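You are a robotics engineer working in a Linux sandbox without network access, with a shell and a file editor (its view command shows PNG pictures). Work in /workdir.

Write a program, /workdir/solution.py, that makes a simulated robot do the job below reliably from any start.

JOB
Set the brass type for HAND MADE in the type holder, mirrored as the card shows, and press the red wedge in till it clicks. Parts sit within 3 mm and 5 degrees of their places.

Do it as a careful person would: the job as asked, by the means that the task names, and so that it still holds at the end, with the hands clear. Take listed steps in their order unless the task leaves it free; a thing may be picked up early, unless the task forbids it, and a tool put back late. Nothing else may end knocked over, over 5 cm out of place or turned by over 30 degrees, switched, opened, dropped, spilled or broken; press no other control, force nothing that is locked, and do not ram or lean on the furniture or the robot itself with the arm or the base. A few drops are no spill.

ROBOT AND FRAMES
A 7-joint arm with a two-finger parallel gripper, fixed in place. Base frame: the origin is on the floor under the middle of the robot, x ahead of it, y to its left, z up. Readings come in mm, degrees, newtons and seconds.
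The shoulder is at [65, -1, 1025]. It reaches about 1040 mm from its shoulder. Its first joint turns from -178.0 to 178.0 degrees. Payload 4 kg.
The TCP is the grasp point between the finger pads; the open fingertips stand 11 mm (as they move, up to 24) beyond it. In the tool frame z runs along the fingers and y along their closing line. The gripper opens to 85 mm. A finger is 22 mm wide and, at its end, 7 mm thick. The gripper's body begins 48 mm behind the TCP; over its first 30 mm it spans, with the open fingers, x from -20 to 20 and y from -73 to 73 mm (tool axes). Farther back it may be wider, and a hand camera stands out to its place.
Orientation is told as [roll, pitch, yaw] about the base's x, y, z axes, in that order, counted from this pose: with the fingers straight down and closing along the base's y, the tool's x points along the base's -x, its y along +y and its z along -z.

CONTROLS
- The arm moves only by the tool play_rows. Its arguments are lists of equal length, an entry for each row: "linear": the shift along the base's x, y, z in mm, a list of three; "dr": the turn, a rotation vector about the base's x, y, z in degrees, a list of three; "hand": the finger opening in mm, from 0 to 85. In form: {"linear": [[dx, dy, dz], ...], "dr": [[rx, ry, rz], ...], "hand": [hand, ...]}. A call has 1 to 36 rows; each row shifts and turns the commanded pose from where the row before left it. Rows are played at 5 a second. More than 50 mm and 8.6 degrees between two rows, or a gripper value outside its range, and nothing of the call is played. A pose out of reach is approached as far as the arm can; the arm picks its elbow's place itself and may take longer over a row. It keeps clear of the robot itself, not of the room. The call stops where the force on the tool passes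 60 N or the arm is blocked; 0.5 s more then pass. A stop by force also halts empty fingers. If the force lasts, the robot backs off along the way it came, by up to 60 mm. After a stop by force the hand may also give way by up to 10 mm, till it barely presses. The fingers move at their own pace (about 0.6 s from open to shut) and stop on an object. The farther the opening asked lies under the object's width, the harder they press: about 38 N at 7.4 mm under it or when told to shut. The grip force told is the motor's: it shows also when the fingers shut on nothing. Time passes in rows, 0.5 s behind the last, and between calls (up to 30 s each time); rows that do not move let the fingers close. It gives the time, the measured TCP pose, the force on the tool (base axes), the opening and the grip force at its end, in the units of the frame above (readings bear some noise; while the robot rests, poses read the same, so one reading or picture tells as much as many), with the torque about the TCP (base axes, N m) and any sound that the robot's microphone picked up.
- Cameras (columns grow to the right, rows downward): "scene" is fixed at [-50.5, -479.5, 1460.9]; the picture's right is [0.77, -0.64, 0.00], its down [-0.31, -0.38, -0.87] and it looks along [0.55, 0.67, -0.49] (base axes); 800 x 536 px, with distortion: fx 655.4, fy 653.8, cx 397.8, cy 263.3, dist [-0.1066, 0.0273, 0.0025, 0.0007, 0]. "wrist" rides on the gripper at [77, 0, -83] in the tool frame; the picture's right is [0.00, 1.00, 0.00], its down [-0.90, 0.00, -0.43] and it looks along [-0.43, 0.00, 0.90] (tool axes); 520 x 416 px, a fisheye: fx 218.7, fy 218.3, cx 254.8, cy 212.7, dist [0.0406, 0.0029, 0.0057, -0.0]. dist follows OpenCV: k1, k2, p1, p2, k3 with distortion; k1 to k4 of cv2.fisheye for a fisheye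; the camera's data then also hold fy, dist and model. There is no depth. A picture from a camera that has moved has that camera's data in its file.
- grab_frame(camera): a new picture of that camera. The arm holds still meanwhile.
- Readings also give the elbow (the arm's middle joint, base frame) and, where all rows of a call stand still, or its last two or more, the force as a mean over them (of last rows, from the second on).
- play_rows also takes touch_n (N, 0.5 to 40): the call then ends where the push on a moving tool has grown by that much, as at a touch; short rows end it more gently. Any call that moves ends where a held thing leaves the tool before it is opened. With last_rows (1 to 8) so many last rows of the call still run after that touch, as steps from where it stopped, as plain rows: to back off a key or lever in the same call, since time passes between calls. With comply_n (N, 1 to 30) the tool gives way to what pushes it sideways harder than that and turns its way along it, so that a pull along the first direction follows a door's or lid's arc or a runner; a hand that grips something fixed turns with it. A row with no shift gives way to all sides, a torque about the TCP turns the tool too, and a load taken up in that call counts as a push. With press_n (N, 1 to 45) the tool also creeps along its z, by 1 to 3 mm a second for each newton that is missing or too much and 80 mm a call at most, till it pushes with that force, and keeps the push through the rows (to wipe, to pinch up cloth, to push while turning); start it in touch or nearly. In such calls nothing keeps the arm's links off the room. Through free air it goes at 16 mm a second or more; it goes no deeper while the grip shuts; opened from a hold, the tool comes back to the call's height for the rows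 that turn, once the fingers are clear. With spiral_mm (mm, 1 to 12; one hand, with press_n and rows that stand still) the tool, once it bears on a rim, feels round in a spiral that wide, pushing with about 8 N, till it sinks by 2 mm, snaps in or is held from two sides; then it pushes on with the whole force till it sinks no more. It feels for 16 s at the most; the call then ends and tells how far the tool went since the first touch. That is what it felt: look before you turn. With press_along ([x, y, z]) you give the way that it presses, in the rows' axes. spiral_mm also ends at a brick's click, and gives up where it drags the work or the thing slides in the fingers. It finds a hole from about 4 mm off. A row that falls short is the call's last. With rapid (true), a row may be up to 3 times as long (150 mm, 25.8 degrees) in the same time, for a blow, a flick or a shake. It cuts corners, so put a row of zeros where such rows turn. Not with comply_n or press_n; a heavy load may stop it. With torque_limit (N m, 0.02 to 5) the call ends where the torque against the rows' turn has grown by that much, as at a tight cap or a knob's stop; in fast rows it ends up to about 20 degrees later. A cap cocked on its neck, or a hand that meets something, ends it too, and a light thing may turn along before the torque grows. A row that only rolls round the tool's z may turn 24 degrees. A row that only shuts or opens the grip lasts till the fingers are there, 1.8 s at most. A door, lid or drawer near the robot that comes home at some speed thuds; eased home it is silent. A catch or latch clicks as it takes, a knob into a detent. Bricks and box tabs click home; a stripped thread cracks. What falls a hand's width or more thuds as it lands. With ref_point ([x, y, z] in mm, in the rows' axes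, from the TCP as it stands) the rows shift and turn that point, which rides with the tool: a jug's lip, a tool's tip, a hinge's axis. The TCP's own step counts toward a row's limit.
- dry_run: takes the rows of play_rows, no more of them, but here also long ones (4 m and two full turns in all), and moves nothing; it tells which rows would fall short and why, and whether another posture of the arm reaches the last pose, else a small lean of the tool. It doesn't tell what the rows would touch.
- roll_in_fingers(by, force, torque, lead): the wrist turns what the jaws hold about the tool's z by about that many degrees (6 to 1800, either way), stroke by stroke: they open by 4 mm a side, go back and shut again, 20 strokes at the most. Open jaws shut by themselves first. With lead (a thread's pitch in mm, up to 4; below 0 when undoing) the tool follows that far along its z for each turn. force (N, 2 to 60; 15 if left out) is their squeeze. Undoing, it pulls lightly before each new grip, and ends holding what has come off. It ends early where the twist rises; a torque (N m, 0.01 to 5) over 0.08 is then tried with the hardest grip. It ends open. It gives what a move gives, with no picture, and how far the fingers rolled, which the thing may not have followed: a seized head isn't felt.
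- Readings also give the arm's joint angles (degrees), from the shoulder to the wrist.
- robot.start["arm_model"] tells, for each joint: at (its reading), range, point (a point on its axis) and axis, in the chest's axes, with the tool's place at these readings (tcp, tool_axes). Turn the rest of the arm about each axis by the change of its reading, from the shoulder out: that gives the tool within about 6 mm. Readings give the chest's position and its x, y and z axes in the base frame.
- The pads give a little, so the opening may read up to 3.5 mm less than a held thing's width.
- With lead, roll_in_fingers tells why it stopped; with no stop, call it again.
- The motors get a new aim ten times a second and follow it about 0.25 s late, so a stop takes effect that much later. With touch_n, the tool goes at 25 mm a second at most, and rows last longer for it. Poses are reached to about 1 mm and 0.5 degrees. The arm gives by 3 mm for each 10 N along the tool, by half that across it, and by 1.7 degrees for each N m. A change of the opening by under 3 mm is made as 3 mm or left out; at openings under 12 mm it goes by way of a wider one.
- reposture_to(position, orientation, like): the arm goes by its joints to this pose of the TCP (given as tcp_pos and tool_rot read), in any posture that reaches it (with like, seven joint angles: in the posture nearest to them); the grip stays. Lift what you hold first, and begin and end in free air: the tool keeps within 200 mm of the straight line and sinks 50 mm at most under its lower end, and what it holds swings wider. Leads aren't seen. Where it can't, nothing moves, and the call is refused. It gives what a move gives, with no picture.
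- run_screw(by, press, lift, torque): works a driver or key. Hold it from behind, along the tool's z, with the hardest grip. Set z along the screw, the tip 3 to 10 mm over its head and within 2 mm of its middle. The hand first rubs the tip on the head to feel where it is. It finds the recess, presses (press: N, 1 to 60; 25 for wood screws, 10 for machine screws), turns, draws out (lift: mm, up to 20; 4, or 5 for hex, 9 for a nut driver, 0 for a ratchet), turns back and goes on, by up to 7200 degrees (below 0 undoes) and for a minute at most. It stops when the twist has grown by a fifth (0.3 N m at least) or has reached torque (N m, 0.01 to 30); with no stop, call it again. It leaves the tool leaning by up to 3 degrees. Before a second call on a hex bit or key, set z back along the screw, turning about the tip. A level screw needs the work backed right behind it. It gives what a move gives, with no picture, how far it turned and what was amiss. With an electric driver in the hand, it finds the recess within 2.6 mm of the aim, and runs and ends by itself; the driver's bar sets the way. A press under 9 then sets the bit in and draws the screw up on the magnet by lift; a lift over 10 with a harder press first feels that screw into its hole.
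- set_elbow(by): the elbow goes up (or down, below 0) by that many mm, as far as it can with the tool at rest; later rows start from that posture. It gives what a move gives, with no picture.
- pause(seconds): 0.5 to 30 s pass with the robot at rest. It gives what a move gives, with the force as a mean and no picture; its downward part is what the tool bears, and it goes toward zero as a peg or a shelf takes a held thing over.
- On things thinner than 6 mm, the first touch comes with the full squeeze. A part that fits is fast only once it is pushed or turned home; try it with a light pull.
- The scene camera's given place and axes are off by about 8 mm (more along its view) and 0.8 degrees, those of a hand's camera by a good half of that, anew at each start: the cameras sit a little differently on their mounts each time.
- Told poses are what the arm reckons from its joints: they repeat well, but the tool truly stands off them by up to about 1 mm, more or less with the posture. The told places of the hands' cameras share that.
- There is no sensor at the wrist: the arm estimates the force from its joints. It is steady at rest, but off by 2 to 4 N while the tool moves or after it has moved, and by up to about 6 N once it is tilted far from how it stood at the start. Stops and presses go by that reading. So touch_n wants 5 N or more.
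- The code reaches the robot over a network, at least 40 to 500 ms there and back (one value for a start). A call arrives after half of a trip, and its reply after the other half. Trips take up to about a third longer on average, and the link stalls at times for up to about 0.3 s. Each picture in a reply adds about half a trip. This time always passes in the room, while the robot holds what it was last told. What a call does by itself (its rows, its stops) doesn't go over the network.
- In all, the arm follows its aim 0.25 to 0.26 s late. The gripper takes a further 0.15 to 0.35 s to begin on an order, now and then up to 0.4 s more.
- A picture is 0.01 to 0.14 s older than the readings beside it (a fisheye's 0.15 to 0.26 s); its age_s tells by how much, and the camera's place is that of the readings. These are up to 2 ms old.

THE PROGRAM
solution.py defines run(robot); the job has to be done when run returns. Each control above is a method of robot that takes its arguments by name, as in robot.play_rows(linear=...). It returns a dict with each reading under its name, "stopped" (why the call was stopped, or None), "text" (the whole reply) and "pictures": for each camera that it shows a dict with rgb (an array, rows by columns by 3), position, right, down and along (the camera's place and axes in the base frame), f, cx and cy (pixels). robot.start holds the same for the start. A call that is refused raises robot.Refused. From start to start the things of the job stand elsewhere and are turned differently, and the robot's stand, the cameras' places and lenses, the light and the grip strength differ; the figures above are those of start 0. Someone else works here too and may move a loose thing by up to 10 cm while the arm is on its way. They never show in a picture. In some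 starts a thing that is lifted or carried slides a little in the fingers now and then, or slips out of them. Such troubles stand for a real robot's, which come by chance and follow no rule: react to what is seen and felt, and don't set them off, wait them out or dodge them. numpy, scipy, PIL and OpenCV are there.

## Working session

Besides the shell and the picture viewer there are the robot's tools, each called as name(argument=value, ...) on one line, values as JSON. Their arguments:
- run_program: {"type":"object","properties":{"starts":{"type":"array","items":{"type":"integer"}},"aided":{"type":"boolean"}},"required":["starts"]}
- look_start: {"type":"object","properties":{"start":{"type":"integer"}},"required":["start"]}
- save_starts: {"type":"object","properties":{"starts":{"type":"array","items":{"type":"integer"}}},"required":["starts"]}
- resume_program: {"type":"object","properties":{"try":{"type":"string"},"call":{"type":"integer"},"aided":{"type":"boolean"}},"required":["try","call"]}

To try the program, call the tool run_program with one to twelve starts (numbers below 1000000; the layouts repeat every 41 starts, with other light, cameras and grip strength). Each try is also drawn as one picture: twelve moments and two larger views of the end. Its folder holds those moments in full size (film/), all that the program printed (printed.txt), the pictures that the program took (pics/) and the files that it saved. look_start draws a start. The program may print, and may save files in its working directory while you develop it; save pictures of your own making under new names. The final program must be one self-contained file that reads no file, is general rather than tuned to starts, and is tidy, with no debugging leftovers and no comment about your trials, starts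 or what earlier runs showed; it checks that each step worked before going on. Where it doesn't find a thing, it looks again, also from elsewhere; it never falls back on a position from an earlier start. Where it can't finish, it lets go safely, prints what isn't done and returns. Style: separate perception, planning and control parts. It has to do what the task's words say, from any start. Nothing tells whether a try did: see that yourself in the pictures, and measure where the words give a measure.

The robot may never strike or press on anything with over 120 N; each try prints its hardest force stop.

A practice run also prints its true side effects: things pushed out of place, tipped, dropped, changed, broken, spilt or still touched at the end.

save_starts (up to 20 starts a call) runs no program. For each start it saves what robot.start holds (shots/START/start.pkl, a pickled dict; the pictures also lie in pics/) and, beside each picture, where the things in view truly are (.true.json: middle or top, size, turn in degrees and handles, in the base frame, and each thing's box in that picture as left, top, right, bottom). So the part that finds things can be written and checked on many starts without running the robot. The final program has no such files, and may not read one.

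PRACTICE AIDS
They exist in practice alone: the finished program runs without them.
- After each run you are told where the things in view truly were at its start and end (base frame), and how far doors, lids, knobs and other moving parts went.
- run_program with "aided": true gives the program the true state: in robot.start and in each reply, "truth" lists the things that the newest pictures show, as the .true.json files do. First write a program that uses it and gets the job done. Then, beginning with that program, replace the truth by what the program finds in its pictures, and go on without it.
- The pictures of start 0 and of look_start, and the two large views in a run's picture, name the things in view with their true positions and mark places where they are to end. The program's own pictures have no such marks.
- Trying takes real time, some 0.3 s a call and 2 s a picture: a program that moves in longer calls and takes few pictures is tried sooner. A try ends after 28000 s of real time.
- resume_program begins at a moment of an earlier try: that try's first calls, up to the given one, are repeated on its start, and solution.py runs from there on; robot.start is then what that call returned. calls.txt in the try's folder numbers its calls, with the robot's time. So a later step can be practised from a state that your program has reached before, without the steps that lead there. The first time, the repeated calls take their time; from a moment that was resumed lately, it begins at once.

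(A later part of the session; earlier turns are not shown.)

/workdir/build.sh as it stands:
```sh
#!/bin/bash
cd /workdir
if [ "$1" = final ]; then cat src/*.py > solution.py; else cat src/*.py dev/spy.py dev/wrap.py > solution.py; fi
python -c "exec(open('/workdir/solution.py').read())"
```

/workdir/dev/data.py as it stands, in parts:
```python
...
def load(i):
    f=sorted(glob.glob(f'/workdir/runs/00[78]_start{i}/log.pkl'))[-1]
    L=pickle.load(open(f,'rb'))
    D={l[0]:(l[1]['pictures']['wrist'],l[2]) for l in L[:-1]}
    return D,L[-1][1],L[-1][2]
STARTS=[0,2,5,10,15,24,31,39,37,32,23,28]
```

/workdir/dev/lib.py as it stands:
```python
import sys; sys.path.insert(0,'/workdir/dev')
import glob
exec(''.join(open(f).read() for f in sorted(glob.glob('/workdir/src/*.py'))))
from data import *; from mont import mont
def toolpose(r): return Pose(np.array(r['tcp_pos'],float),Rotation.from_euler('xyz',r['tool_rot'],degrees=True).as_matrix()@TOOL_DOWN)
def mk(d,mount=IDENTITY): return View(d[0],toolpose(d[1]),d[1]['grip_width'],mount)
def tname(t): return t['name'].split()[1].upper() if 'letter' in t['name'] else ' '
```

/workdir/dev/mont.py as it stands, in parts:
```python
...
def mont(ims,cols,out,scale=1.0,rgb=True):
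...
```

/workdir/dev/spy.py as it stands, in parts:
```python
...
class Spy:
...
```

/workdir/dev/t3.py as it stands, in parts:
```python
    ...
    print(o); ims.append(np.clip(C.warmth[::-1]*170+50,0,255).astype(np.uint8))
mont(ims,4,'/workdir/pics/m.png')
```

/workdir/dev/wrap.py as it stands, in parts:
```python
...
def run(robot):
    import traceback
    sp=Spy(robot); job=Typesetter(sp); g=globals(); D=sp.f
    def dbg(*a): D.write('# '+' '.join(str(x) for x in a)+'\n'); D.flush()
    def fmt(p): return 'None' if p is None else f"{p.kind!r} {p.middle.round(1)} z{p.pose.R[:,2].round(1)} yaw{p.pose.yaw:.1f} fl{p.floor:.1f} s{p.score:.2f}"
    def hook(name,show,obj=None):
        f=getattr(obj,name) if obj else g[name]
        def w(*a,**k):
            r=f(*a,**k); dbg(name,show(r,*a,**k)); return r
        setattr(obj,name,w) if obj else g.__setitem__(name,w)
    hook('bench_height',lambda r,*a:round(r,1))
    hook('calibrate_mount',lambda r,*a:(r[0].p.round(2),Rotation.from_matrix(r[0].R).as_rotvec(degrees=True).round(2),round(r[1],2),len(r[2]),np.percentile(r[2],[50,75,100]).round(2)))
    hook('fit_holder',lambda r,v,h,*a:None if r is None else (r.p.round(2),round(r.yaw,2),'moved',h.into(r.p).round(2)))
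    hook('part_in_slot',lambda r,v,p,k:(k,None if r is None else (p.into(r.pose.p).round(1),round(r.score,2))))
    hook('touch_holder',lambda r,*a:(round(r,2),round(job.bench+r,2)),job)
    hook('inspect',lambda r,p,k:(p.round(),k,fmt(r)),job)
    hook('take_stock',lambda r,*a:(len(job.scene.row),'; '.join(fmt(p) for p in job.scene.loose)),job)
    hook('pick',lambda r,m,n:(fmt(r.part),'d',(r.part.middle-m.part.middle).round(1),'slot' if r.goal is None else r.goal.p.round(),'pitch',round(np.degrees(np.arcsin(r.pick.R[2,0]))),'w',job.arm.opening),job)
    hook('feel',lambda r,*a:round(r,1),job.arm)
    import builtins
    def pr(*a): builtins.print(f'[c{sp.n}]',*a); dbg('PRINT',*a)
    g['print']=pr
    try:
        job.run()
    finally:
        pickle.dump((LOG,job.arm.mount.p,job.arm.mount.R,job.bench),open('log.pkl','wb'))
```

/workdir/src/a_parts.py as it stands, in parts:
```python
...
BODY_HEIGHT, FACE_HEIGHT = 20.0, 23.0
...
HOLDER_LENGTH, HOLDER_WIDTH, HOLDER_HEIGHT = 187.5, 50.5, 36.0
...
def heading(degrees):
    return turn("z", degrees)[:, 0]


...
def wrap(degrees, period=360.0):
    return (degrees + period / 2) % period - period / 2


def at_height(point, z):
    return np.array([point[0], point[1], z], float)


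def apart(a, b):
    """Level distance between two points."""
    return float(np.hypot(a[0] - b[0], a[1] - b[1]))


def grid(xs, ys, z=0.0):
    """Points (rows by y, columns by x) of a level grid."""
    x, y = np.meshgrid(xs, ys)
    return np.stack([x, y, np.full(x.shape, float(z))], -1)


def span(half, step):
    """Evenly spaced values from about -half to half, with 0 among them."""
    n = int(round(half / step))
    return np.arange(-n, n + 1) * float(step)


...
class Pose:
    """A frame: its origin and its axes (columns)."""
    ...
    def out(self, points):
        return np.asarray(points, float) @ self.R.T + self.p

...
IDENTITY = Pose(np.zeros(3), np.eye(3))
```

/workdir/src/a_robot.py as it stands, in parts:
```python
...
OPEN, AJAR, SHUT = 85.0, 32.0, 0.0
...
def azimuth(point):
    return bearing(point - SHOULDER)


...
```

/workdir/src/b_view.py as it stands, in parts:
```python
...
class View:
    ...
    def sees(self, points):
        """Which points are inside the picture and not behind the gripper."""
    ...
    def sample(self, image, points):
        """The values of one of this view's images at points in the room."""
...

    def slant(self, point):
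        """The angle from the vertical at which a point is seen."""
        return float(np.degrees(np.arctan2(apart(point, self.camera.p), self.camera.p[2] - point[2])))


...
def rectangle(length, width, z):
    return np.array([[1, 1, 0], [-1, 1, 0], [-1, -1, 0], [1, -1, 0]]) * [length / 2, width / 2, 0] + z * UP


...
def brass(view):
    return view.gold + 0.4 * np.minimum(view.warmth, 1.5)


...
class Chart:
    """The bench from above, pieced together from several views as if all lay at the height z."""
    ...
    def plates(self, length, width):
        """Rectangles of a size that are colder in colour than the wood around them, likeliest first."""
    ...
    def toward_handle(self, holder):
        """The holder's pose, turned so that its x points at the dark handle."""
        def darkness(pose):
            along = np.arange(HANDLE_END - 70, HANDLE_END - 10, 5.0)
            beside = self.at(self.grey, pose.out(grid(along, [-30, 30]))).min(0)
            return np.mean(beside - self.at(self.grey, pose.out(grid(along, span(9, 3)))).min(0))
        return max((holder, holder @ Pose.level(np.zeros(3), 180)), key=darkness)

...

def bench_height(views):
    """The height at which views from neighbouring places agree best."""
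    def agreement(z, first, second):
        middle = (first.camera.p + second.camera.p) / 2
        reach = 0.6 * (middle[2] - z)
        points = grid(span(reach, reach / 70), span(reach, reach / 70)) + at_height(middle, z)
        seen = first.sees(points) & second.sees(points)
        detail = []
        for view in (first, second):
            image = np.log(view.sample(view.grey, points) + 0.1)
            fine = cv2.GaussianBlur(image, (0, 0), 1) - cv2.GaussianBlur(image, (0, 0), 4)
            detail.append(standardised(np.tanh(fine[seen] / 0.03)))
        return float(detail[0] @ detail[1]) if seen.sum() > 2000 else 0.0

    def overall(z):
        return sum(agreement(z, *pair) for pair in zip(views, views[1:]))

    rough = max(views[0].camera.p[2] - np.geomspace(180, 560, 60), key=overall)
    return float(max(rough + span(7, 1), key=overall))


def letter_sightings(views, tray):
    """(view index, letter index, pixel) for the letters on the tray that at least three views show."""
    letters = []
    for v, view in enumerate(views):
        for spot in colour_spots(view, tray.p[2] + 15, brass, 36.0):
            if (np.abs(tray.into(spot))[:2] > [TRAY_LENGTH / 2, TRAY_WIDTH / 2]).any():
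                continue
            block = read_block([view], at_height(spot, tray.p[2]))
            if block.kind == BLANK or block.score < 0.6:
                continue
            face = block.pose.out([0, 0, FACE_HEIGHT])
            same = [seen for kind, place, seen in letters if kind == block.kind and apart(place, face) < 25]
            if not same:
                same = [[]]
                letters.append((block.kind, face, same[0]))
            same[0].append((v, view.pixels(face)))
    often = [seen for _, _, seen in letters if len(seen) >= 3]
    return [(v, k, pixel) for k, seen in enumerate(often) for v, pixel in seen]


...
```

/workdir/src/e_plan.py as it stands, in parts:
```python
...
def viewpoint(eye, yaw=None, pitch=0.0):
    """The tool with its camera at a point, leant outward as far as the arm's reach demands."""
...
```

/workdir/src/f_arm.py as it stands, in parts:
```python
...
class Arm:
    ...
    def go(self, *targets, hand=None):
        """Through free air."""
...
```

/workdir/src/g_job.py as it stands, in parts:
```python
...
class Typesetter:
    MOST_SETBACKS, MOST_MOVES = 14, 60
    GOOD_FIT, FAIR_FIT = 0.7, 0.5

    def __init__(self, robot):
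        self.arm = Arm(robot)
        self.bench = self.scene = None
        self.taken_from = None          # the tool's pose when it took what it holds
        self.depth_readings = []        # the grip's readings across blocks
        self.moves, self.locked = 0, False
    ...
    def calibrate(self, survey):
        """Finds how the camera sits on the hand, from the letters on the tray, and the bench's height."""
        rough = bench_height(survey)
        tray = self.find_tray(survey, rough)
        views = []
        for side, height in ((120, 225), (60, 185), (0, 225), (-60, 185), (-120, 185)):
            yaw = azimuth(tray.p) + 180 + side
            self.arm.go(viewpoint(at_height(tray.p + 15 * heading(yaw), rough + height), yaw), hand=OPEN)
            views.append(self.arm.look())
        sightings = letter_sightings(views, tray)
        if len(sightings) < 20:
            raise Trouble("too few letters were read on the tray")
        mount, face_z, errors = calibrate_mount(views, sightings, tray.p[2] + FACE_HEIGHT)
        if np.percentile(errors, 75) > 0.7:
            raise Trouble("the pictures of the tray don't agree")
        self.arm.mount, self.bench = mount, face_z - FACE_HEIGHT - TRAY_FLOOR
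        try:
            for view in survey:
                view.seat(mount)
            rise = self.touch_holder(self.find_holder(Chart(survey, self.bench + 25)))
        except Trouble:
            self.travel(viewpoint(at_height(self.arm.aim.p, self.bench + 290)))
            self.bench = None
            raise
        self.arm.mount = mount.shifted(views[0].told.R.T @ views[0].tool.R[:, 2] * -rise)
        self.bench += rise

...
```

```bash
cd /workdir && cat > dev/show.py <<'E'
from lib import *
L=runlog(sys.argv[1])[0]
ks=[int(a) for a in sys.argv[2].split(',')]
crop=len(sys.argv)>3
ims=[]
for k in ks:
    im=L[k][1]['rgb']; g=110/np.median(im[:208]); im=np.clip(im*max(g,1),0,255).astype(np.uint8)
    im=cv2.resize(im[110:320,150:360],None,fx=2.4,fy=2.4,interpolation=cv2.INTER_CUBIC) if crop else im.copy()
    cv2.putText(im,f'{k} {L[k][0]}',(5,15),0,0.5,(0,255,255)); ims.append(im)
mont(ims,3,'/workdir/pics/m.png')
E
cat >> dev/lib.py <<'E'
import pickle
def runlog(run):
    f=glob.glob(f'/workdir/runs/{run}*/log.pkl'); assert len(f)==1,f
    L=pickle.load(open(f[0],'rb'))
    return (L,IDENTITY,885.) if isinstance(L,list) else (L[0],Pose(L[1],L[2]),L[3])
def lv(e,mount=IDENTITY): return mk(e[1:],mount)
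E
python dev/show.py 014 0,1,2,3,4,26,28,30,31; grep '^#' runs/014_start0/trace.txt | cut -c1-400 | sed -n 12,40p; cat dev/data.py dev/t3.py
```

```text
# fit_holder (array([411.19,  27.12, 920.43]), -75.67, 'moved', array([-10.77,  -1.07,   0.  ]))
# feel 14.7
# touch_holder (np.float64(0.73), np.float64(885.16))
# fit_holder (array([410.78,  27.06, 921.16]), -75.69, 'moved', array([-10.27,   1.61,   0.  ]))
# fit_holder (array([409.01,  26.43, 921.16]), -75.68, 'moved', array([ 0.17, -1.87,  0.  ]))
# fit_holder (array([414.  ,  28.14, 921.16]), -75.68, 'moved', array([-0.42,  5.25,  0.  ]))
# part_in_slot ('H', None)
# inspect (array([484., 364., 905.]), 'H', "'N' [495.2 367.7 901.7] z[0. 0. 1.] yaw90.7 fl890.2 s0.54")
# inspect (array([432., 360., 905.]), 'H', 'None')
# inspect (array([384., 310., 905.]), 'H', 'None')
# inspect (array([428., 406., 905.]), 'H', 'None')
# inspect (array([390., 256., 905.]), 'H', "'D' [383.  263.2 901.7] z[0. 0. 1.] yaw-87.4 fl890.2 s0.52")
# inspect (array([484., 316., 905.]), 'H', 'None')
# inspect (array([471., 173., 895.]), 'wedge', "'wedge' [446.5 177.3 898.2] z[ 0.8 -0.6  0. ] yaw-34.1 fl890.2 s0.74")
# take_stock (0, "'T' [383.  364.9 901.7] z[0. 0. 1.] yaw-89.7 fl890.2 s0.70; 'A' [431.  423.8 901.7] z[0. 0. 1.] yaw166.3 fl890.2 s0.72; 'N' [495.2 367.7 901.7] z[0. 0. 1.] yaw90.7 fl890.2 s0.54; 'D' [383.  263.2 901.7] z[0. 0. 1.] yaw-87.4 fl890.2 s0.52; 'wedge' [446.5 177.3 898.2] z[ 0.8 -0.6  0. ] yaw-34.1 fl890.2 s0.74")
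# PRINT Setback: no letter H was found.
# fit_holder None
# fit_holder None
# fit_holder None
# fit_holder None
# PRINT Setback: the holder wasn't found.
# fit_holder None
# fit_holder None
# PRINT Setback: the holder wasn't found.
# fit_holder (array([410.68,  27.3 , 921.16]), 104.36, 'moved', array([13.6 , -1.48,  0.  ]))
# fit_holder (array([413.8 ,  28.21, 921.16]), 104.32, 'moved', array([ 0.11, -3.25,  0.  ]))
# fit_holder (array([409.27,  26.62, 921.16]), 104.33, 'moved', array([-0.42,  4.78,  0.  ]))
# part_in_slot ('H', None)
# inspect (array([432., 360., 905.]), 'H', 'None')
import pickle,glob,numpy as np
def load(i):
    f=sorted(glob.glob(f'/workdir/runs/00[78]_start{i}/log.pkl'))[-1]
    L=pickle.load(open(f,'rb'))
    D={l[0]:(l[1]['pictures']['wrist'],l[2]) for l in L[:-1]}
    return D,L[-1][1],L[-1][2]
STARTS=[0,2,5,10,15,24,31,39,37,32,23,28]
from lib import *
import time
ims=[]
for i in STARTS:
    D,T,S=load(i); V=[mk(D[f's{k}']) for k in range(3)]; t0=time.time()
    C=Chart(V,885+20); h=[t for t in T if t['name']=='type holder'][0]; tr=[t for t in T if t['name']=='type tray'][0]
    H=Pose.level(at_height(np.array(h['centre'])-54*heading(h['yaw']),921),h['yaw'])
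    hs=[C.toward_handle(p) for p in C.plates(HOLDER_LENGTH,HOLDER_WIDTH)]; ts=C.plates(TRAY_LENGTH,TRAY_WIDTH); t1=time.time()
    o=f'{i} {t1-t0:.1f}s H {len(hs)} {H.into(hs[0].p)[:2].round()} {wrap(hs[0].yaw-H.yaw):.0f} T {len(ts)} {apart(ts[0].p,tr["centre"]):.0f} {wrap(ts[0].yaw-tr["yaw"],180):.0f} |'
    for k in range(3):
        f=fit_holder(mk(D[f'h{k}']),Pose(at_height(hs[0].p,921),hs[0].R),14)
        o+=' None' if f is None else f' {H.into(f.p)[:2].round(1)} {wrap(f.yaw-H.yaw):.1f}'
    print(o); ims.append(np.clip(C.warmth[::-1]*170+50,0,255).astype(np.uint8))
mont(ims,4,'/workdir/pics/m.png')
```

View /workdir/pics/m.png

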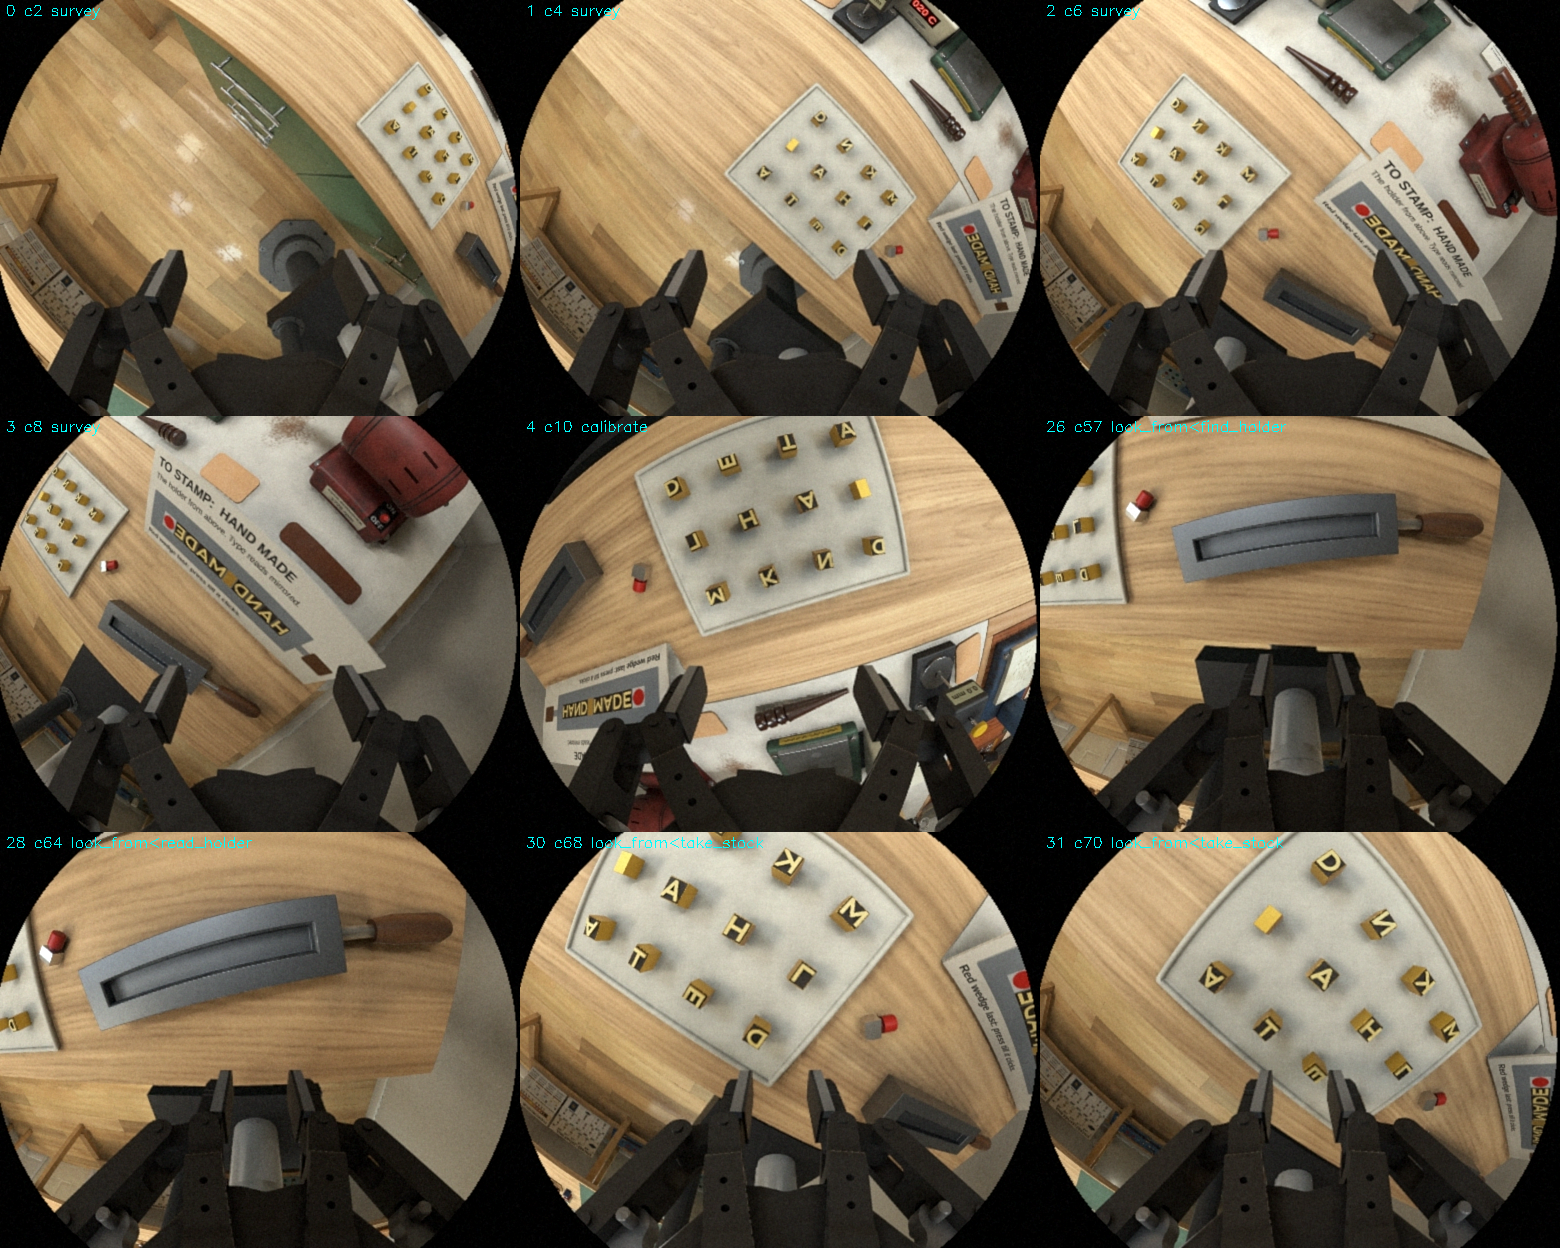

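```bash
cd /workdir && cat > dev/t4.py <<'E'
from lib import *
import time
def type_height(views):
    def agreement(z):
        middle=np.mean([v.camera.p for v in views],0)
        points=grid(span(500,5),span(500,5))+at_height(middle,z)
        total=0;sq=0
        for v,im in zip(views,ims):
            ray=v.camera.p-points
            ok=v.sees(points)&(ray[...,2]>0.55*np.linalg.norm(ray,axis=-1))
            s=v.sample(im,points)*ok
            total=total+s; sq=sq+s*s
        return ((total**2-sq).sum())/sq.sum()
    ims=[]
    for v in views:
        b=brass(v); ims.append(np.clip(cv2.GaussianBlur(b,(0,0),2)-cv2.medianBlur(np.uint8(np.clip(b*60+100,0,255)),31)/60+100/60-0.1,0,0.3))
    zs=views[0].camera.p[2]-np.geomspace(180,560,60)
    a=np.array([agreement(z) for z in zs])
    pk=[k for k in np.argsort(-a) if 0<k<59 and a[k]>=a[k-1] and a[k]>=a[k+1]][:3]
    return [(round(zs[k]),round(a[k],2)) for k in pk]
L=runlog('014')[0]
sv=[e for e in L if 'survey' in e[0]]
for k in range(0,min(len(sv),24),4):
    t=time.time(); print(type_height([lv(e) for e in sv[k:k+4]]),round(time.time()-t,1))
for i in STARTS:
    D,T,S=load(i); V=[mk(D[f's{k}']) for k in range(3)]
    print(i,type_height(V),round(bench_height(V)))
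E
python dev/t4.py
```

```text
[(900, np.float64(1.6)), (945, np.float64(0.3)), (833, np.float64(0.22))] 2.3
[(894, np.float64(1.73)), (811, np.float64(0.23)), (955, np.float64(0.21))] 2.4
[(894, np.float64(1.49)), (940, np.float64(0.44)), (826, np.float64(0.22))] 2.4
[(900, np.float64(1.71)), (960, np.float64(0.19)), (803, np.float64(0.17))] 2.4
[(901, np.float64(1.66)), (940, np.float64(0.27)), (841, np.float64(0.25))] 2.5
[(895, np.float64(1.6)), (966, np.float64(0.24)), (788, np.float64(0.14))] 2.4
0 [(895, np.float64(0.41)), (735, np.float64(0.14)), (975, np.float64(0.14))] 886
2 [(905, np.float64(0.19)), (784, np.float64(0.16)), (711, np.float64(0.07))] 895
5 [(754, np.float64(0.31)), (893, np.float64(0.25)), (1003, np.float64(0.08))] 880
10 [(887, np.float64(0.18)), (784, np.float64(0.16)), (926, np.float64(0.09))] 889
15 [(900, np.float64(0.48)), (815, np.float64(0.4)), (957, np.float64(0.31))] 892
24 [(905, np.float64(0.31)), (777, np.float64(0.12)), (978, np.float64(0.05))] 896
31 [(907, np.float64(0.48)), (1105, np.float64(0.02)), (1089, np.float64(0.01))] 896
39 [(905, np.float64(0.32)), (775, np.float64(0.24)), (846, np.float64(0.11))] 895
37 [(893, np.float64(0.34)), (792, np.float64(0.21)), (946, np.float64(0.12))] 891
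32 [(899, np.float64(0.18)), (829, np.float64(0.09)), (768, np.float64(0.07))] 891
23 [(903, np.float64(0.36)), (806, np.float64(0.19)), (1054, np.float64(0.07))] 888
28 [(888, np.float64(0.57)), (923, np.float64(0.43)), (789, np.float64(0.37))] 875
```

```bash
cd /workdir && cat > dev/t4.py <<'E'
from lib import *
import time
def type_height(views,mode):
    def agreement(z):
        middle=np.mean([v.camera.p for v in views],0)
        points=grid(span(500,6),span(500,6))+at_height(middle,z)
        S=[]
        for v,im in zip(views,ims):
            ray=v.camera.p-points
            ok=v.sees(points)&(ray[...,2]>0.55*np.linalg.norm(ray,axis=-1))
            S.append(v.sample(im,points)*ok[...,None])
        S=np.array(S)
        return (S.sum(0)**2).sum((0,1))/(S*S).sum((0,1,2))-1
    ims=[]
    for v in views:
        b=brass(v); w=v.warmth
        ims.append(np.dstack([np.clip(cv2.GaussianBlur(b,(0,0),2)-cv2.GaussianBlur(b,(0,0),10)-0.08,0,0.3),
            np.tanh((cv2.GaussianBlur(w,(0,0),2)-cv2.GaussianBlur(w,(0,0),10))/0.15)]))
    zs=views[0].camera.p[2]-np.geomspace(180,560,70)
    A=np.array([agreement(z) for z in zs]); out=[]
    for a in (A[:,0],A[:,1],A.sum(1)):
        pk=[k for k in np.argsort(-a) if 0<k<69 and a[k]>=a[k-1] and a[k]>=a[k+1]][:2]
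        out.append(' '.join(f'{zs[k]:.0f}:{a[k]:.2f}' for k in pk))
    return ' | '.join(out)
L=runlog('014')[0]
sv=[e for e in L if 'survey' in e[0]]
for k in range(0,min(len(sv),24),4):
    t=time.time(); print(type_height([lv(e) for e in sv[k:k+4]],0),round(time.time()-t,1))
for i in STARTS:
    D,T,S=load(i); V=[mk(D[f's{k}']) for k in range(3)]
    print(i,type_height(V,0))
E
python dev/t4.py
```

```text
894:1.69 943:0.25 | 894:1.16 968:0.07 | 894:2.85 943:0.26 2.4
895:1.77 862:0.28 | 895:1.10 805:0.09 | 895:2.87 805:0.24 2.3
895:1.58 943:0.35 | 895:1.15 973:0.06 | 895:2.73 934:0.46 2.2
894:1.76 929:0.25 | 894:1.20 1025:0.07 | 894:2.96 929:0.26 2.1
895:1.67 939:0.23 | 895:1.05 965:0.08 | 895:2.71 939:0.22 2.1
895:1.64 930:0.34 | 895:1.19 1032:0.09 | 895:2.83 930:0.42 2.2
0 892:0.45 735:0.15 | 892:0.26 759:0.10 | 892:0.70 735:0.24
2 900:0.16 789:0.15 | 745:0.20 905:0.13 | 905:0.29 752:0.28
5 746:0.27 888:0.22 | 894:0.24 711:0.16 | 894:0.45 737:0.39
10 886:0.16 779:0.16 | 736:0.19 915:0.14 | 744:0.29 891:0.25
15 902:0.47 811:0.41 | 744:0.32 902:0.31 | 902:0.78 811:0.62
24 906:0.32 780:0.09 | 721:0.22 906:0.14 | 906:0.46 721:0.24
31 905:0.46 745:0.29 | 905:0.35 745:0.20 | 905:0.81 745:0.49
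39 905:0.32 775:0.25 | 752:0.31 905:0.17 | 760:0.50 905:0.49
37 896:0.44 793:0.28 | 896:0.29 713:0.26 | 896:0.73 697:0.44
32 896:0.16 825:0.09 | 744:0.17 901:0.09 | 896:0.25 744:0.23
23 906:0.41 802:0.19 | 899:0.29 744:0.25 | 906:0.69 769:0.39
28 886:0.57 928:0.39 | 886:0.44 719:0.23 | 886:1.01 770:0.55
```

```bash
cd /workdir && python - <<'E'
import re
p='src/b_view.py'; s=open(p).read()
a=s.index('def bench_height(views):'); b=s.index('def letter_sightings')
s=s[:a]+'''def bench_height(views):
    """The bench's height to about a centimetre, from where the views of the things on it agree best."""
    def detail(image):
        return cv2.GaussianBlur(image, (0, 0), 2) - cv2.GaussianBlur(image, (0, 0), 10)

    images = [np.dstack([np.clip(detail(brass(view)) - 0.08, 0, 0.3), np.tanh(detail(view.warmth) / 0.15)]) for view in views]
    middle = np.mean([view.camera.p for view in views], 0)

    def agreement(z):
        points = grid(span(500, 6), span(500, 6)) + at_height(middle, z)
        samples = np.array([view.sample(image, points) * (view.sees(points) & (view.slant(points) < 56))[..., None]
                            for view, image in zip(views, images)])
        return np.sum((samples.sum(0) ** 2).sum((0, 1)) / ((samples ** 2).sum((0, 1, 2)) + 1e-9))

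    return float(max(middle[2] - np.geomspace(180, 520, 64), key=agreement)) - BODY_HEIGHT / 2


'''+s[b:]
s=s.replace('''    def slant(self, point):
        """The angle from the vertical at which a point is seen."""
        return float(np.degrees(np.arctan2(apart(point, self.camera.p), self.camera.p[2] - point[2])))''','''    def slant(self, points):
        """The angles from the vertical at which points are seen."""
        x, y, z = np.moveaxis(self.camera.p - points, -1, 0)
        return np.degrees(np.arctan2(np.hypot(x, y), z))''')
open(p,'w').write(s)
p='src/g_job.py'; s=open(p).read()
s=s.replace('''        for side, height in ((120, 225), (60, 185), (0, 225), (-60, 185), (-120, 185)):
            yaw = azimuth(tray.p) + 180 + side
            self.arm.go(viewpoint(at_height(tray.p + 15 * heading(yaw), rough + height), yaw), hand=OPEN)
''','''        for side, along, height in ((120, 0, 225), (60, -45, 185), (0, -70, 195), (0, 70, 225), (-60, 45, 185), (-120, 0, 195)):
            eye = at_height(tray.out([along, 0, 0]), rough + height)
            self.arm.go(viewpoint(eye, azimuth(tray.p) + 180 + side), hand=OPEN)
''')
s=s.replace("if np.percentile(errors, 75) > 0.7:","if np.percentile(errors, 75) > 0.8 or np.linalg.norm(mount.p) > 20:")
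s=s.replace("MOST_SETBACKS, MOST_MOVES = 14, 60","MOST_SETBACKS, MOST_MOVES = 14, 60")
open(p,'w').write(s)
p='dev/wrap.py'; s=open(p).read()
s=s.replace("sp=Spy(robot); job=Typesetter(sp);","sp=Spy(robot); job=Typesetter(sp); job.MOST_SETBACKS=3;")
open(p,'w').write(s)
E
./build.sh
```

```text
(no output)
```

run_program(starts=[0], aided=true)

```text
start 0: the program ran to its end; ended at 529 s after 293 calls; force stops 0; side effects: none; picture: runs/015_start0/film.png
truly, at the start (base frame, mm): type holder middle [422.0, -24.0, 903.0], turned -79.0 degrees; letter h type block middle [437.0, 316.0, 902.0], turned -87.0 degrees; letter a type block middle [380.0, 424.0, 902.0], turned 94.0 degrees; letter n type block middle [493.0, 371.0, 902.0], turned -94.0 degrees; letter d type block middle [382.0, 262.0, 902.0], turned -88.0 degrees; blank type block middle [436.0, 424.0, 900.0], turned -85.0 degrees; letter m type block middle [494.0, 263.0, 902.0], turned -93.0 degrees; letter a type block middle [437.0, 370.0, 902.0], turned -86.0 degrees; letter d type block middle [492.0, 425.0, 902.0], turned 87.0 degrees; letter e type block middle [381.0, 316.0, 902.0], turned -2.0 degrees; locking wedge middle [447.0, 180.0, 893.0], turned -42.0 degrees; letter t type block middle [381.0, 370.0, 902.0], turned -93.0 degrees; type tray middle [437.0, 343.0, 889.0], turned -90.0 degrees; letter l type block middle [438.0, 262.0, 902.0], turned 92.0 degrees; letter k type block middle [493.0, 317.0, 902.0], turned -86.0 degrees
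truly, at the end (base frame, mm): type holder middle [422.0, -24.0, 903.0], turned -79.0 degrees; letter h type block middle [425.0, -39.0, 923.0], turned 101.0 degrees; letter a type block middle [408.0, 50.0, 923.0], turned -79.0 degrees; letter n type block middle [419.0, -8.0, 923.0], turned 101.0 degrees; letter d type block middle [416.0, 7.0, 923.0], turned -79.0 degrees; blank type block middle [413.0, 19.0, 921.0], turned 101.0 degrees; letter m type block middle [411.0, 34.0, 923.0], turned -79.0 degrees; letter a type block middle [422.0, -23.0, 923.0], turned -79.0 degrees; letter d type block middle [404.0, 65.0, 923.0], turned -79.0 degrees; letter e type block middle [402.0, 80.0, 923.0], turned -80.0 degrees; locking wedge middle [399.0, 95.0, 927.0], turned 101.0 degrees; letter l type block middle [438.0, 262.0, 902.0], turned 92.0 degrees; setting card middle [586.0, -10.0, 945.0], turned -89.0 degrees; letter t type block middle [381.0, 370.0, 902.0], turned -93.0 degrees; type tray middle [437.0, 343.0, 889.0], turned -90.0 degrees; letter k type block middle [493.0, 317.0, 902.0], turned -86.0 degrees
truly, parts that move: gauge lift key slides from 0 (shut) to 16 (open) mm: -0 at the start, -0 to -0 on the way, -0 at the end; burnisher switch turns from 0 (shut) to 50 (open) degrees: -0 at the start, -0 to -0 on the way, -0 at the end; burnishing wheel turns from 0 (shut) to 360 (open) degrees: 0 at the start, 0 to 0 on the way, 0 at the end; gauge foot slides from 0 (shut) to 16 (open) mm: -0 at the start, -0 to -0 on the way, -0 at the end
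[c144] Setback: the arm stopped in row 6: the held thing left the tool; the commanded pose is now the measured one.
[c159] Setback: the holder wasn't found.
[c292] The type is set and the wedge has clicked in.
```

```bash
cd /workdir && grep '^#' runs/015_start0/trace.txt | cut -c1-330
```

```text
# bench_height 885.9
# calibrate_mount (array([-4.04,  1.41,  0.67]), array([0.24, 0.29, 0.19]), np.float64(911.99), 57, array([0.18, 0.27, 0.65]))
# fit_holder (array([411.42,  28.23, 919.99]), -79.3, 'moved', array([1.48, 2.98, 0.  ]))
# feel 15.0
# touch_holder (np.float64(0.97), np.float64(884.96))
# fit_holder (array([411.55,  27.94, 920.96]), -79.32, 'moved', array([1.65, 3.26, 0.  ]))
# fit_holder (array([411.57,  28.22, 920.96]), -79.28, 'moved', array([-0.28,  0.07,  0.  ]))
# fit_holder (array([411.2 ,  28.15, 920.96]), -79.32, 'moved', array([ 0.01, -0.38,  0.  ]))
# part_in_slot ('H', None)
# inspect (array([387., 261., 905.]), 'D', "'D' [381.3 261.4 901.5] z[0. 0. 1.] yaw-87.9 fl890.0 s0.93")
# inspect (array([485., 425., 905.]), 'D', "'D' [491.9 424.2 901.5] z[0. 0. 1.] yaw87.2 fl890.0 s0.92")
# inspect (array([452., 177., 895.]), 'wedge', "'wedge' [446.8 179.4 893. ] z[ 0.7 -0.7  0. ] yaw-41.5 fl885.0 s0.91")
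# take_stock (0, "' ' [436.1 423.6 900. ] z[0. 0. 1.] yaw95.0 fl890.0 s0.96; 'T' [380.7 369.4 901.5] z[0. 0. 1.] yaw-92.2 fl890.0 s0.92; 'A' [436.6 369.8 901.5] z[0. 0. 1.] yaw-86.0 fl890.0 s0.90; 'N' [492.8 370.  901.5] z[0. 0. 1.] yaw87.1 fl890.0 s0.88; 'E' [380.9 315.8 901.5] z[0. 0. 1.] yaw-1.7 fl890.0 s0.82; 'M' [493.6 262.
# feel -0.1
# pick ("'H' [436.9 315.  901.5] z[0. 0. 1.] yaw93.5 fl890.0 s0.92", 'd', array([ 0. , -0.6,  0. ]), 'slot', 'pitch', 0, 'w', 16.9)
# fit_holder (array([411.71,  28.24, 920.96]), -79.37, 'moved', array([0.  , 0.53, 0.  ]))
# feel 0.7
# part_in_slot ('H', (array([-0.5,  0. ,  0. ]), 0.94))
# feel -0.5
# pick ("'A' [436.3 369.2 901.5] z[0. 0. 1.] yaw-85.7 fl890.0 s0.95", 'd', array([-0.3, -0.5,  0. ]), 'slot', 'pitch', 0, 'w', 16.9)
# fit_holder (array([411.34,  28.58, 920.96]), -79.35, 'moved', array([-0.4, -0.3,  0. ]))
# feel 0.5
# part_in_slot ('A', (array([-1.2, -0. ,  0. ]), 0.92))
# feel 0.5
# pick ("'N' [492.2 369.7 901.5] z[0. 0. 1.] yaw87.0 fl890.0 s0.90", 'd', array([-0.6, -0.3,  0. ]), 'slot', 'pitch', 0, 'w', 16.9)
# fit_holder (array([411.73,  28.12, 920.96]), -79.36, 'moved', array([0.52, 0.3 , 0.  ]))
# feel -0.0
# part_in_slot ('N', (array([-1.2,  0. ,  0. ]), 0.92))
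# feel 0.4
# pick ("'D' [381.  260.6 901.5] z[0. 0. 1.] yaw-88.0 fl890.0 s0.90", 'd', array([-0.2, -0.8,  0. ]), 'slot', 'pitch', 0, 'w', 16.9)
# fit_holder (array([411.07,  28.62, 920.96]), -79.28, 'moved', array([-0.61, -0.56,  0.  ]))
# feel 0.2
# part_in_slot ('D', (array([-0.5, -0. ,  0. ]), 0.93))
# feel -0.1
# pick ("' ' [436.  423.7 900. ] z[0. 0. 1.] yaw95.1 fl890.0 s0.92", 'd', array([-0.1,  0.1,  0. ]), 'slot', 'pitch', 0, 'w', 16.9)
# fit_holder (array([411.51,  27.94, 920.96]), -79.37, 'moved', array([0.75, 0.31, 0.  ]))
# feel 0.7
# part_in_slot (' ', (array([0., 0., 0.]), 1.0))
# feel 0.4
# pick ("'M' [493.1 261.6 901.5] z[0. 0. 1.] yaw-92.8 fl890.0 s0.88", 'd', array([-0.6, -0.4,  0. ]), 'slot', 'pitch', 0, 'w', 16.9)
# fit_holder (array([411.25,  28.55, 920.96]), -79.36, 'moved', array([-0.65, -0.14,  0.  ]))
# feel 0.2
# part_in_slot ('M', (array([0.2, 0. , 0. ]), 0.93))
# feel 0.4
# pick ("'A' [380.1 422.5 901.5] z[0. 0. 1.] yaw94.7 fl890.0 s0.93", 'd', array([-0. , -0.8,  0. ]), 'slot', 'pitch', 0, 'w', 16.9)
# PRINT Setback: the arm stopped in row 6: the held thing left the tool; the commanded pose is now the measured one.
# fit_holder None
# fit_holder None
# fit_holder None
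# PRINT Setback: the holder wasn't found.
# fit_holder (array([411.55,  28.17, 920.96]), -79.28, 'moved', array([-1.06,  4.42,  0.  ]))
# fit_holder (array([411.09,  27.89, 920.96]), -79.28, 'moved', array([ 0.2 , -0.51,  0.  ]))
# fit_holder (array([411.31,  28.48, 920.96]), -79.27, 'moved', array([-0.54,  0.33,  0.  ]))
# part_in_slot ('H', (array([0.2, 0. , 0. ]), 0.95))
# part_in_slot ('A', (array([0.2, 0. , 0. ]), 0.93))
# part_in_slot ('N', (array([-0.5,  0. ,  0. ]), 0.91))
# part_in_slot ('D', (array([0.2, 0. , 0. ]), 0.93))
# part_in_slot (' ', (array([0., 0., 0.]), 1.0))
# part_in_slot ('M', (array([-0.5,  0. ,  0. ]), 0.95))
# part_in_slot ('A', None)
# inspect (array([485., 425., 905.]), 'D', "'D' [492.1 424.2 901.5] z[0. 0. 1.] yaw87.4 fl890.0 s0.93")
# inspect (array([437., 281., 905.]), ' ', 'None')
# inspect (array([455., 172., 895.]), 'wedge', "'wedge' [447.  179.5 893. ] z[ 0.7 -0.7  0. ] yaw-41.5 fl885.0 s0.92")
# take_stock (6, "'T' [380.5 369.4 901.5] z[0. 0. 1.] yaw-93.0 fl890.0 s0.92; 'E' [380.7 315.4 901.5] z[0. 0. 1.] yaw-1.9 fl890.0 s0.82; 'K' [492.9 315.8 901.5] z[0. 0. 1.] yaw-85.9 fl890.0 s0.91; 'L' [437.3 261.4 901.5] z[0. 0. 1.] yaw92.7 fl890.0 s0.94; 'A' [380.2 408.2 901.5] z[0. 0. 1.] yaw91.9 fl890.0 s0.92; 'D' [492.1 424.
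# feel -0.2
# pick ("'A' [380.1 407.9 901.5] z[0. 0. 1.] yaw92.0 fl890.0 s0.92", 'd', array([-0.1, -0.3,  0. ]), 'slot', 'pitch', 0, 'w', 16.9)
# fit_holder (array([411.48,  28.26, 920.96]), -79.28, 'moved', array([0.24, 0.12, 0.  ]))
# feel -0.4
# part_in_slot ('A', (array([-0.5, -0. ,  0. ]), 0.9))
# feel -0.2
# pick ("'D' [492.2 423.8 901.5] z[0. 0. 1.] yaw87.2 fl890.0 s0.92", 'd', array([ 0. , -0.5,  0. ]), 'slot', 'pitch', 0, 'w', 16.9)
# fit_holder (array([411.64,  28.17, 920.96]), -79.34, 'moved', array([0.12, 0.15, 0.  ]))
# feel -0.6
# part_in_slot ('D', (array([-0.5, -0. ,  0. ]), 0.92))
# feel 0.2
# pick ("'E' [381.6 315.2 901.5] z[0. 0. 1.] yaw-1.1 fl890.0 s0.93", 'd', array([ 0.9, -0.2,  0. ]), 'slot', 'pitch', 0, 'w', 16.9)
# fit_holder (array([411.01,  28.44, 920.96]), -79.36, 'moved', array([-0.38, -0.57,  0.  ]))
# feel 0.8
# part_in_slot ('E', (array([0.2, 0. , 0. ]), 0.93))
# feel -0.3
# pick ("'wedge' [447.2 179.8 893. ] z[ 0.7 -0.7  0. ] yaw-41.5 fl885.0 s0.89", 'd', array([0.1, 0.2, 0. ]), array([399., 246., 898.]), 'pitch', 0, 'w', 16.9)
# feel 9.0
# inspect (array([385., 253., 898.]), 'wedge', "'wedge' [384.7 254.  898. ] z[-0.9  0.5  0. ] yaw149.3 fl890.0 s0.90")
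# feel 0.1
# pick ("'wedge' [385.1 254.3 898. ] z[-0.9  0.5  0. ] yaw149.7 fl890.0 s0.93", 'd', array([0.4, 0.3, 0. ]), array([385., 253., 890.]), 'pitch', 50, 'w', 16.9)
# feel 8.9
# inspect (array([385., 253., 905.]), 'wedge', "'wedge' [383.2 254.1 905.5] z[0. 0. 1.] yaw-5.7 fl890.0 s0.89")
# feel 0.3
# pick ("'wedge' [383.6 253.6 905.5] z[0. 0. 1.] yaw-30.1 fl890.0 s0.87", 'd', array([ 0.4, -0.5,  0. ]), 'slot', 'pitch', 0, 'w', 16.9)
# fit_holder (array([411.05,  28.69, 920.96]), -79.31, 'moved', array([-0.24,  0.08,  0.  ]))
# feel -0.2
# part_in_slot ('wedge', (array([-1. , -0.2,  0. ]), 1.0))
# feel 9.2
# fit_holder (array([411.37,  28.15, 920.96]), -79.26, 'moved', array([0.59, 0.22, 0.  ]))
# fit_holder (array([411.3 ,  28.17, 920.96]), -79.34, 'moved', array([-0.03, -0.07,  0.  ]))
# part_in_slot ('H', (array([0.2, 0. , 0. ]), 0.94))
# part_in_slot ('A', (array([-0.5, -0. ,  0. ]), 0.93))
# part_in_slot ('N', (array([0.2, 0. , 0. ]), 0.94))
# part_in_slot ('D', (array([-0.5, -0. ,  0. ]), 0.93))
# part_in_slot (' ', (array([0., 0., 0.]), 1.0))
# part_in_slot ('M', (array([ 1., -0.,  0.]), 0.94))
# part_in_slot ('A', (array([-0.5, -0. ,  0. ]), 0.94))
# part_in_slot ('D', (array([0.2, 0. , 0. ]), 0.94))
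# part_in_slot ('E', (array([-0.5, -0. ,  0. ]), 0.9))
# part_in_slot ('wedge', (array([-1.5, -0.2,  0. ]), 1.0))
# PRINT The type is set and the wedge has clicked in.
```

View /workdir/runs/015_start0/film.png

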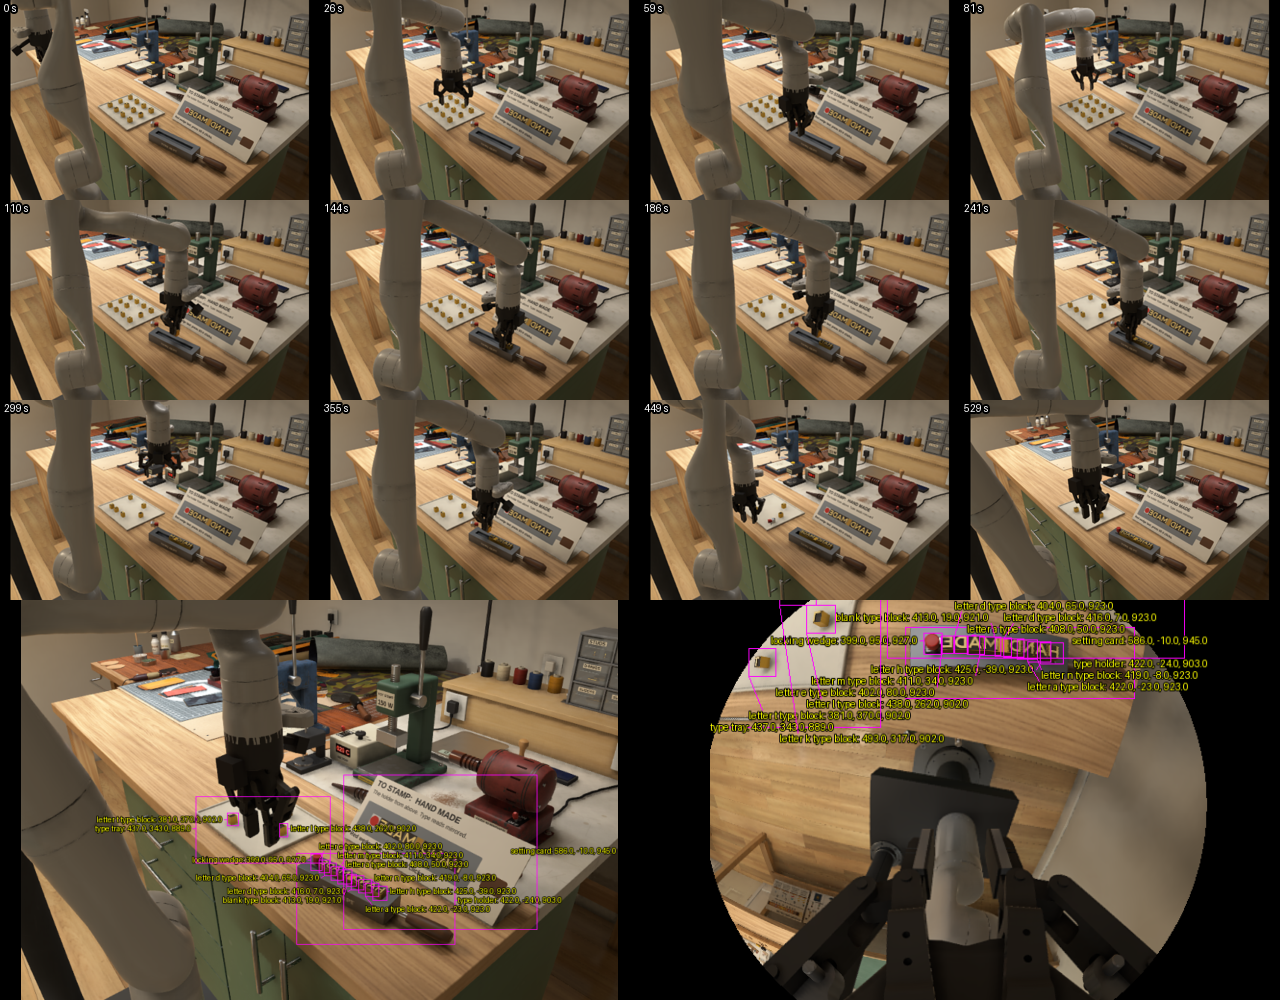

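```bash
cd /workdir && ls runs/015_start0 runs/015_start0/film; tail -3 runs/015_start0/calls.txt; grep -n -A16 'held thing left' runs/015_start0/trace.txt | cut -c1-170 | head -40; cat > dev/t5.py <<'E'
from lib import *
L,mount,bench=runlog(sys.argv[1])
idx=[k for k,e in enumerate(L) if 'survey' in e[0]]
ims=[]
for k in idx[::4]:
    V=[lv(e,mount) for e in L[k:k+4]]
    C=Chart(V,bench+20)
    P=C.plates(HOLDER_LENGTH,HOLDER_WIDTH)
    print(k,[(p.p[:2].round(),round(C.toward_handle(p).yaw)) for p in P])
    im=cv2.cvtColor(np.clip(C.warmth*170+50,0,255).astype(np.uint8),cv2.COLOR_GRAY2RGB)
    for p in P:
        q=(p.out(rectangle(HOLDER_LENGTH,HOLDER_WIDTH,0))-C.origin-C.axis[0])[:,:2]/3
        cv2.polylines(im,[q.round().astype(np.int32)],True,(255,0,0))
    ims.append(cv2.resize(im[::-1],None,fx=1.4,fy=1.4))
mont(ims,3,'/workdir/pics/m.png')
E
python dev/t5.py 015
```

```text
runs/015_start0:
calls.txt
film
film.png
log.pkl
pics
printed.txt
solution.py
trace.txt

runs/015_start0/film:
00_0s.png
01_26s.png
02_59s.png
03_81s.png
04_110s.png
05_144s.png
06_186s.png
07_241s.png
08_299s.png
09_355s.png
10_449s.png
11_529s.png
291 526.8 s play_rows
292 527.0 s grab_frame
293 529.2 s play_rows
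189:144 play_rows go<travel<set_in_slot<advance n27 d[  25.5 -361.5   55.4] r[   0.    0. -174.] h0 {} | clock: 258.1; tcp_pos: [383.7, 373.3, 977.3]; tool_rot: [0.0, 0.3
190:# PRINT Setback: the arm stopped in row 6: the held thing left the tool; the commanded pose is now the measured one.
191-145 play_rows grip<let_go n3 d[0. 0. 0.] r[0. 0. 0.] h32 {} | clock: 259.7; tcp_pos: [383.8, 373.5, 977.0]; tool_rot: [0.1, 0.2, -106.7]; ft_force: [-2.2, 0.1, 0.8]; 
192-146 play_rows go<travel<survey n13 d[-330.7  168.5  137.6] r[ 12.  -7. -28.] h85 {} | clock: 265.3; tcp_pos: [52.5, 542.0, 1115.1]; tool_rot: [0.0, 15.0, -135.0]; ft_
193-147 picture 44 look<survey
194-148 play_rows go<travel<survey n10 d[ 2.599e+02 -7.700e+01 -1.000e-01] r[-0.  0.  0.] h85 {} | clock: 268.3; tcp_pos: [312.6, 464.9, 1115.5]; tool_rot: [-0.1, 15.0, -
195-149 picture 45 look<survey
196-150 play_rows go<travel<survey n10 d[ 196.4 -186.4   -0.3] r[0. 0. 0.] h85 {} | clock: 271.3; tcp_pos: [509.2, 278.9, 1115.3]; tool_rot: [-0.1, 15.0, -135.0]; ft_forc
197-151 picture 46 look<survey
198-152 play_rows go<travel<survey n10 d[ 9.030e+01 -2.555e+02 -2.000e-01] r[0. 0. 0.] h85 {} | clock: 274.4; tcp_pos: [599.9, 23.6, 1114.8]; tool_rot: [-0.1, 15.0, -135.
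199-153 picture 47 look<survey
200-154 play_rows go<travel<look_from<find_holder n11 d[-220.8  178.7  -97.9] r[ -9.  12. -13.] h32 {} | clock: 279.7; tcp_pos: [378.7, 201.8, 1017.8]; tool_rot: [-0.1, 0
201-155 picture 48 look<look_from<find_holder<take_stock<w
202-# fit_holder None
203-156 play_rows go<travel<look_from<find_holder n8 d[  6.5 183.5  -0.4] r[ 0.  0. 17.] h32 {} | clock: 282.4; tcp_pos: [385.1, 386.0, 1017.1]; tool_rot: [0.2, -0.2, -13
204-157 picture 49 look<look_from<find_holder<take_stock<w
205-# fit_holder None
206-158 play_rows go<travel<look_from<find_holder n14 d[ 2.039e+02 -3.540e+02 -1.000e-01] r[  0.   0. -46.] h32 {} | clock: 286.2; tcp_pos: [588.5, 31.0, 1017.2]; tool_ro
0 [(array([408.,  29.]), -78), (array([468.,  62.]), 3), (array([435., 440.]), 180), (array([438., 245.]), -3)]
44 [(array([444., 243.]), 3), (array([ 810., -174.]), -90), (array([435., 444.]), 0), (array([666.,  36.]), -3)]
51 [(array([407.,  26.]), -81), (array([470.,  44.]), 3), (array([437., 245.]), 180), (array([434., 440.]), 0)]
```

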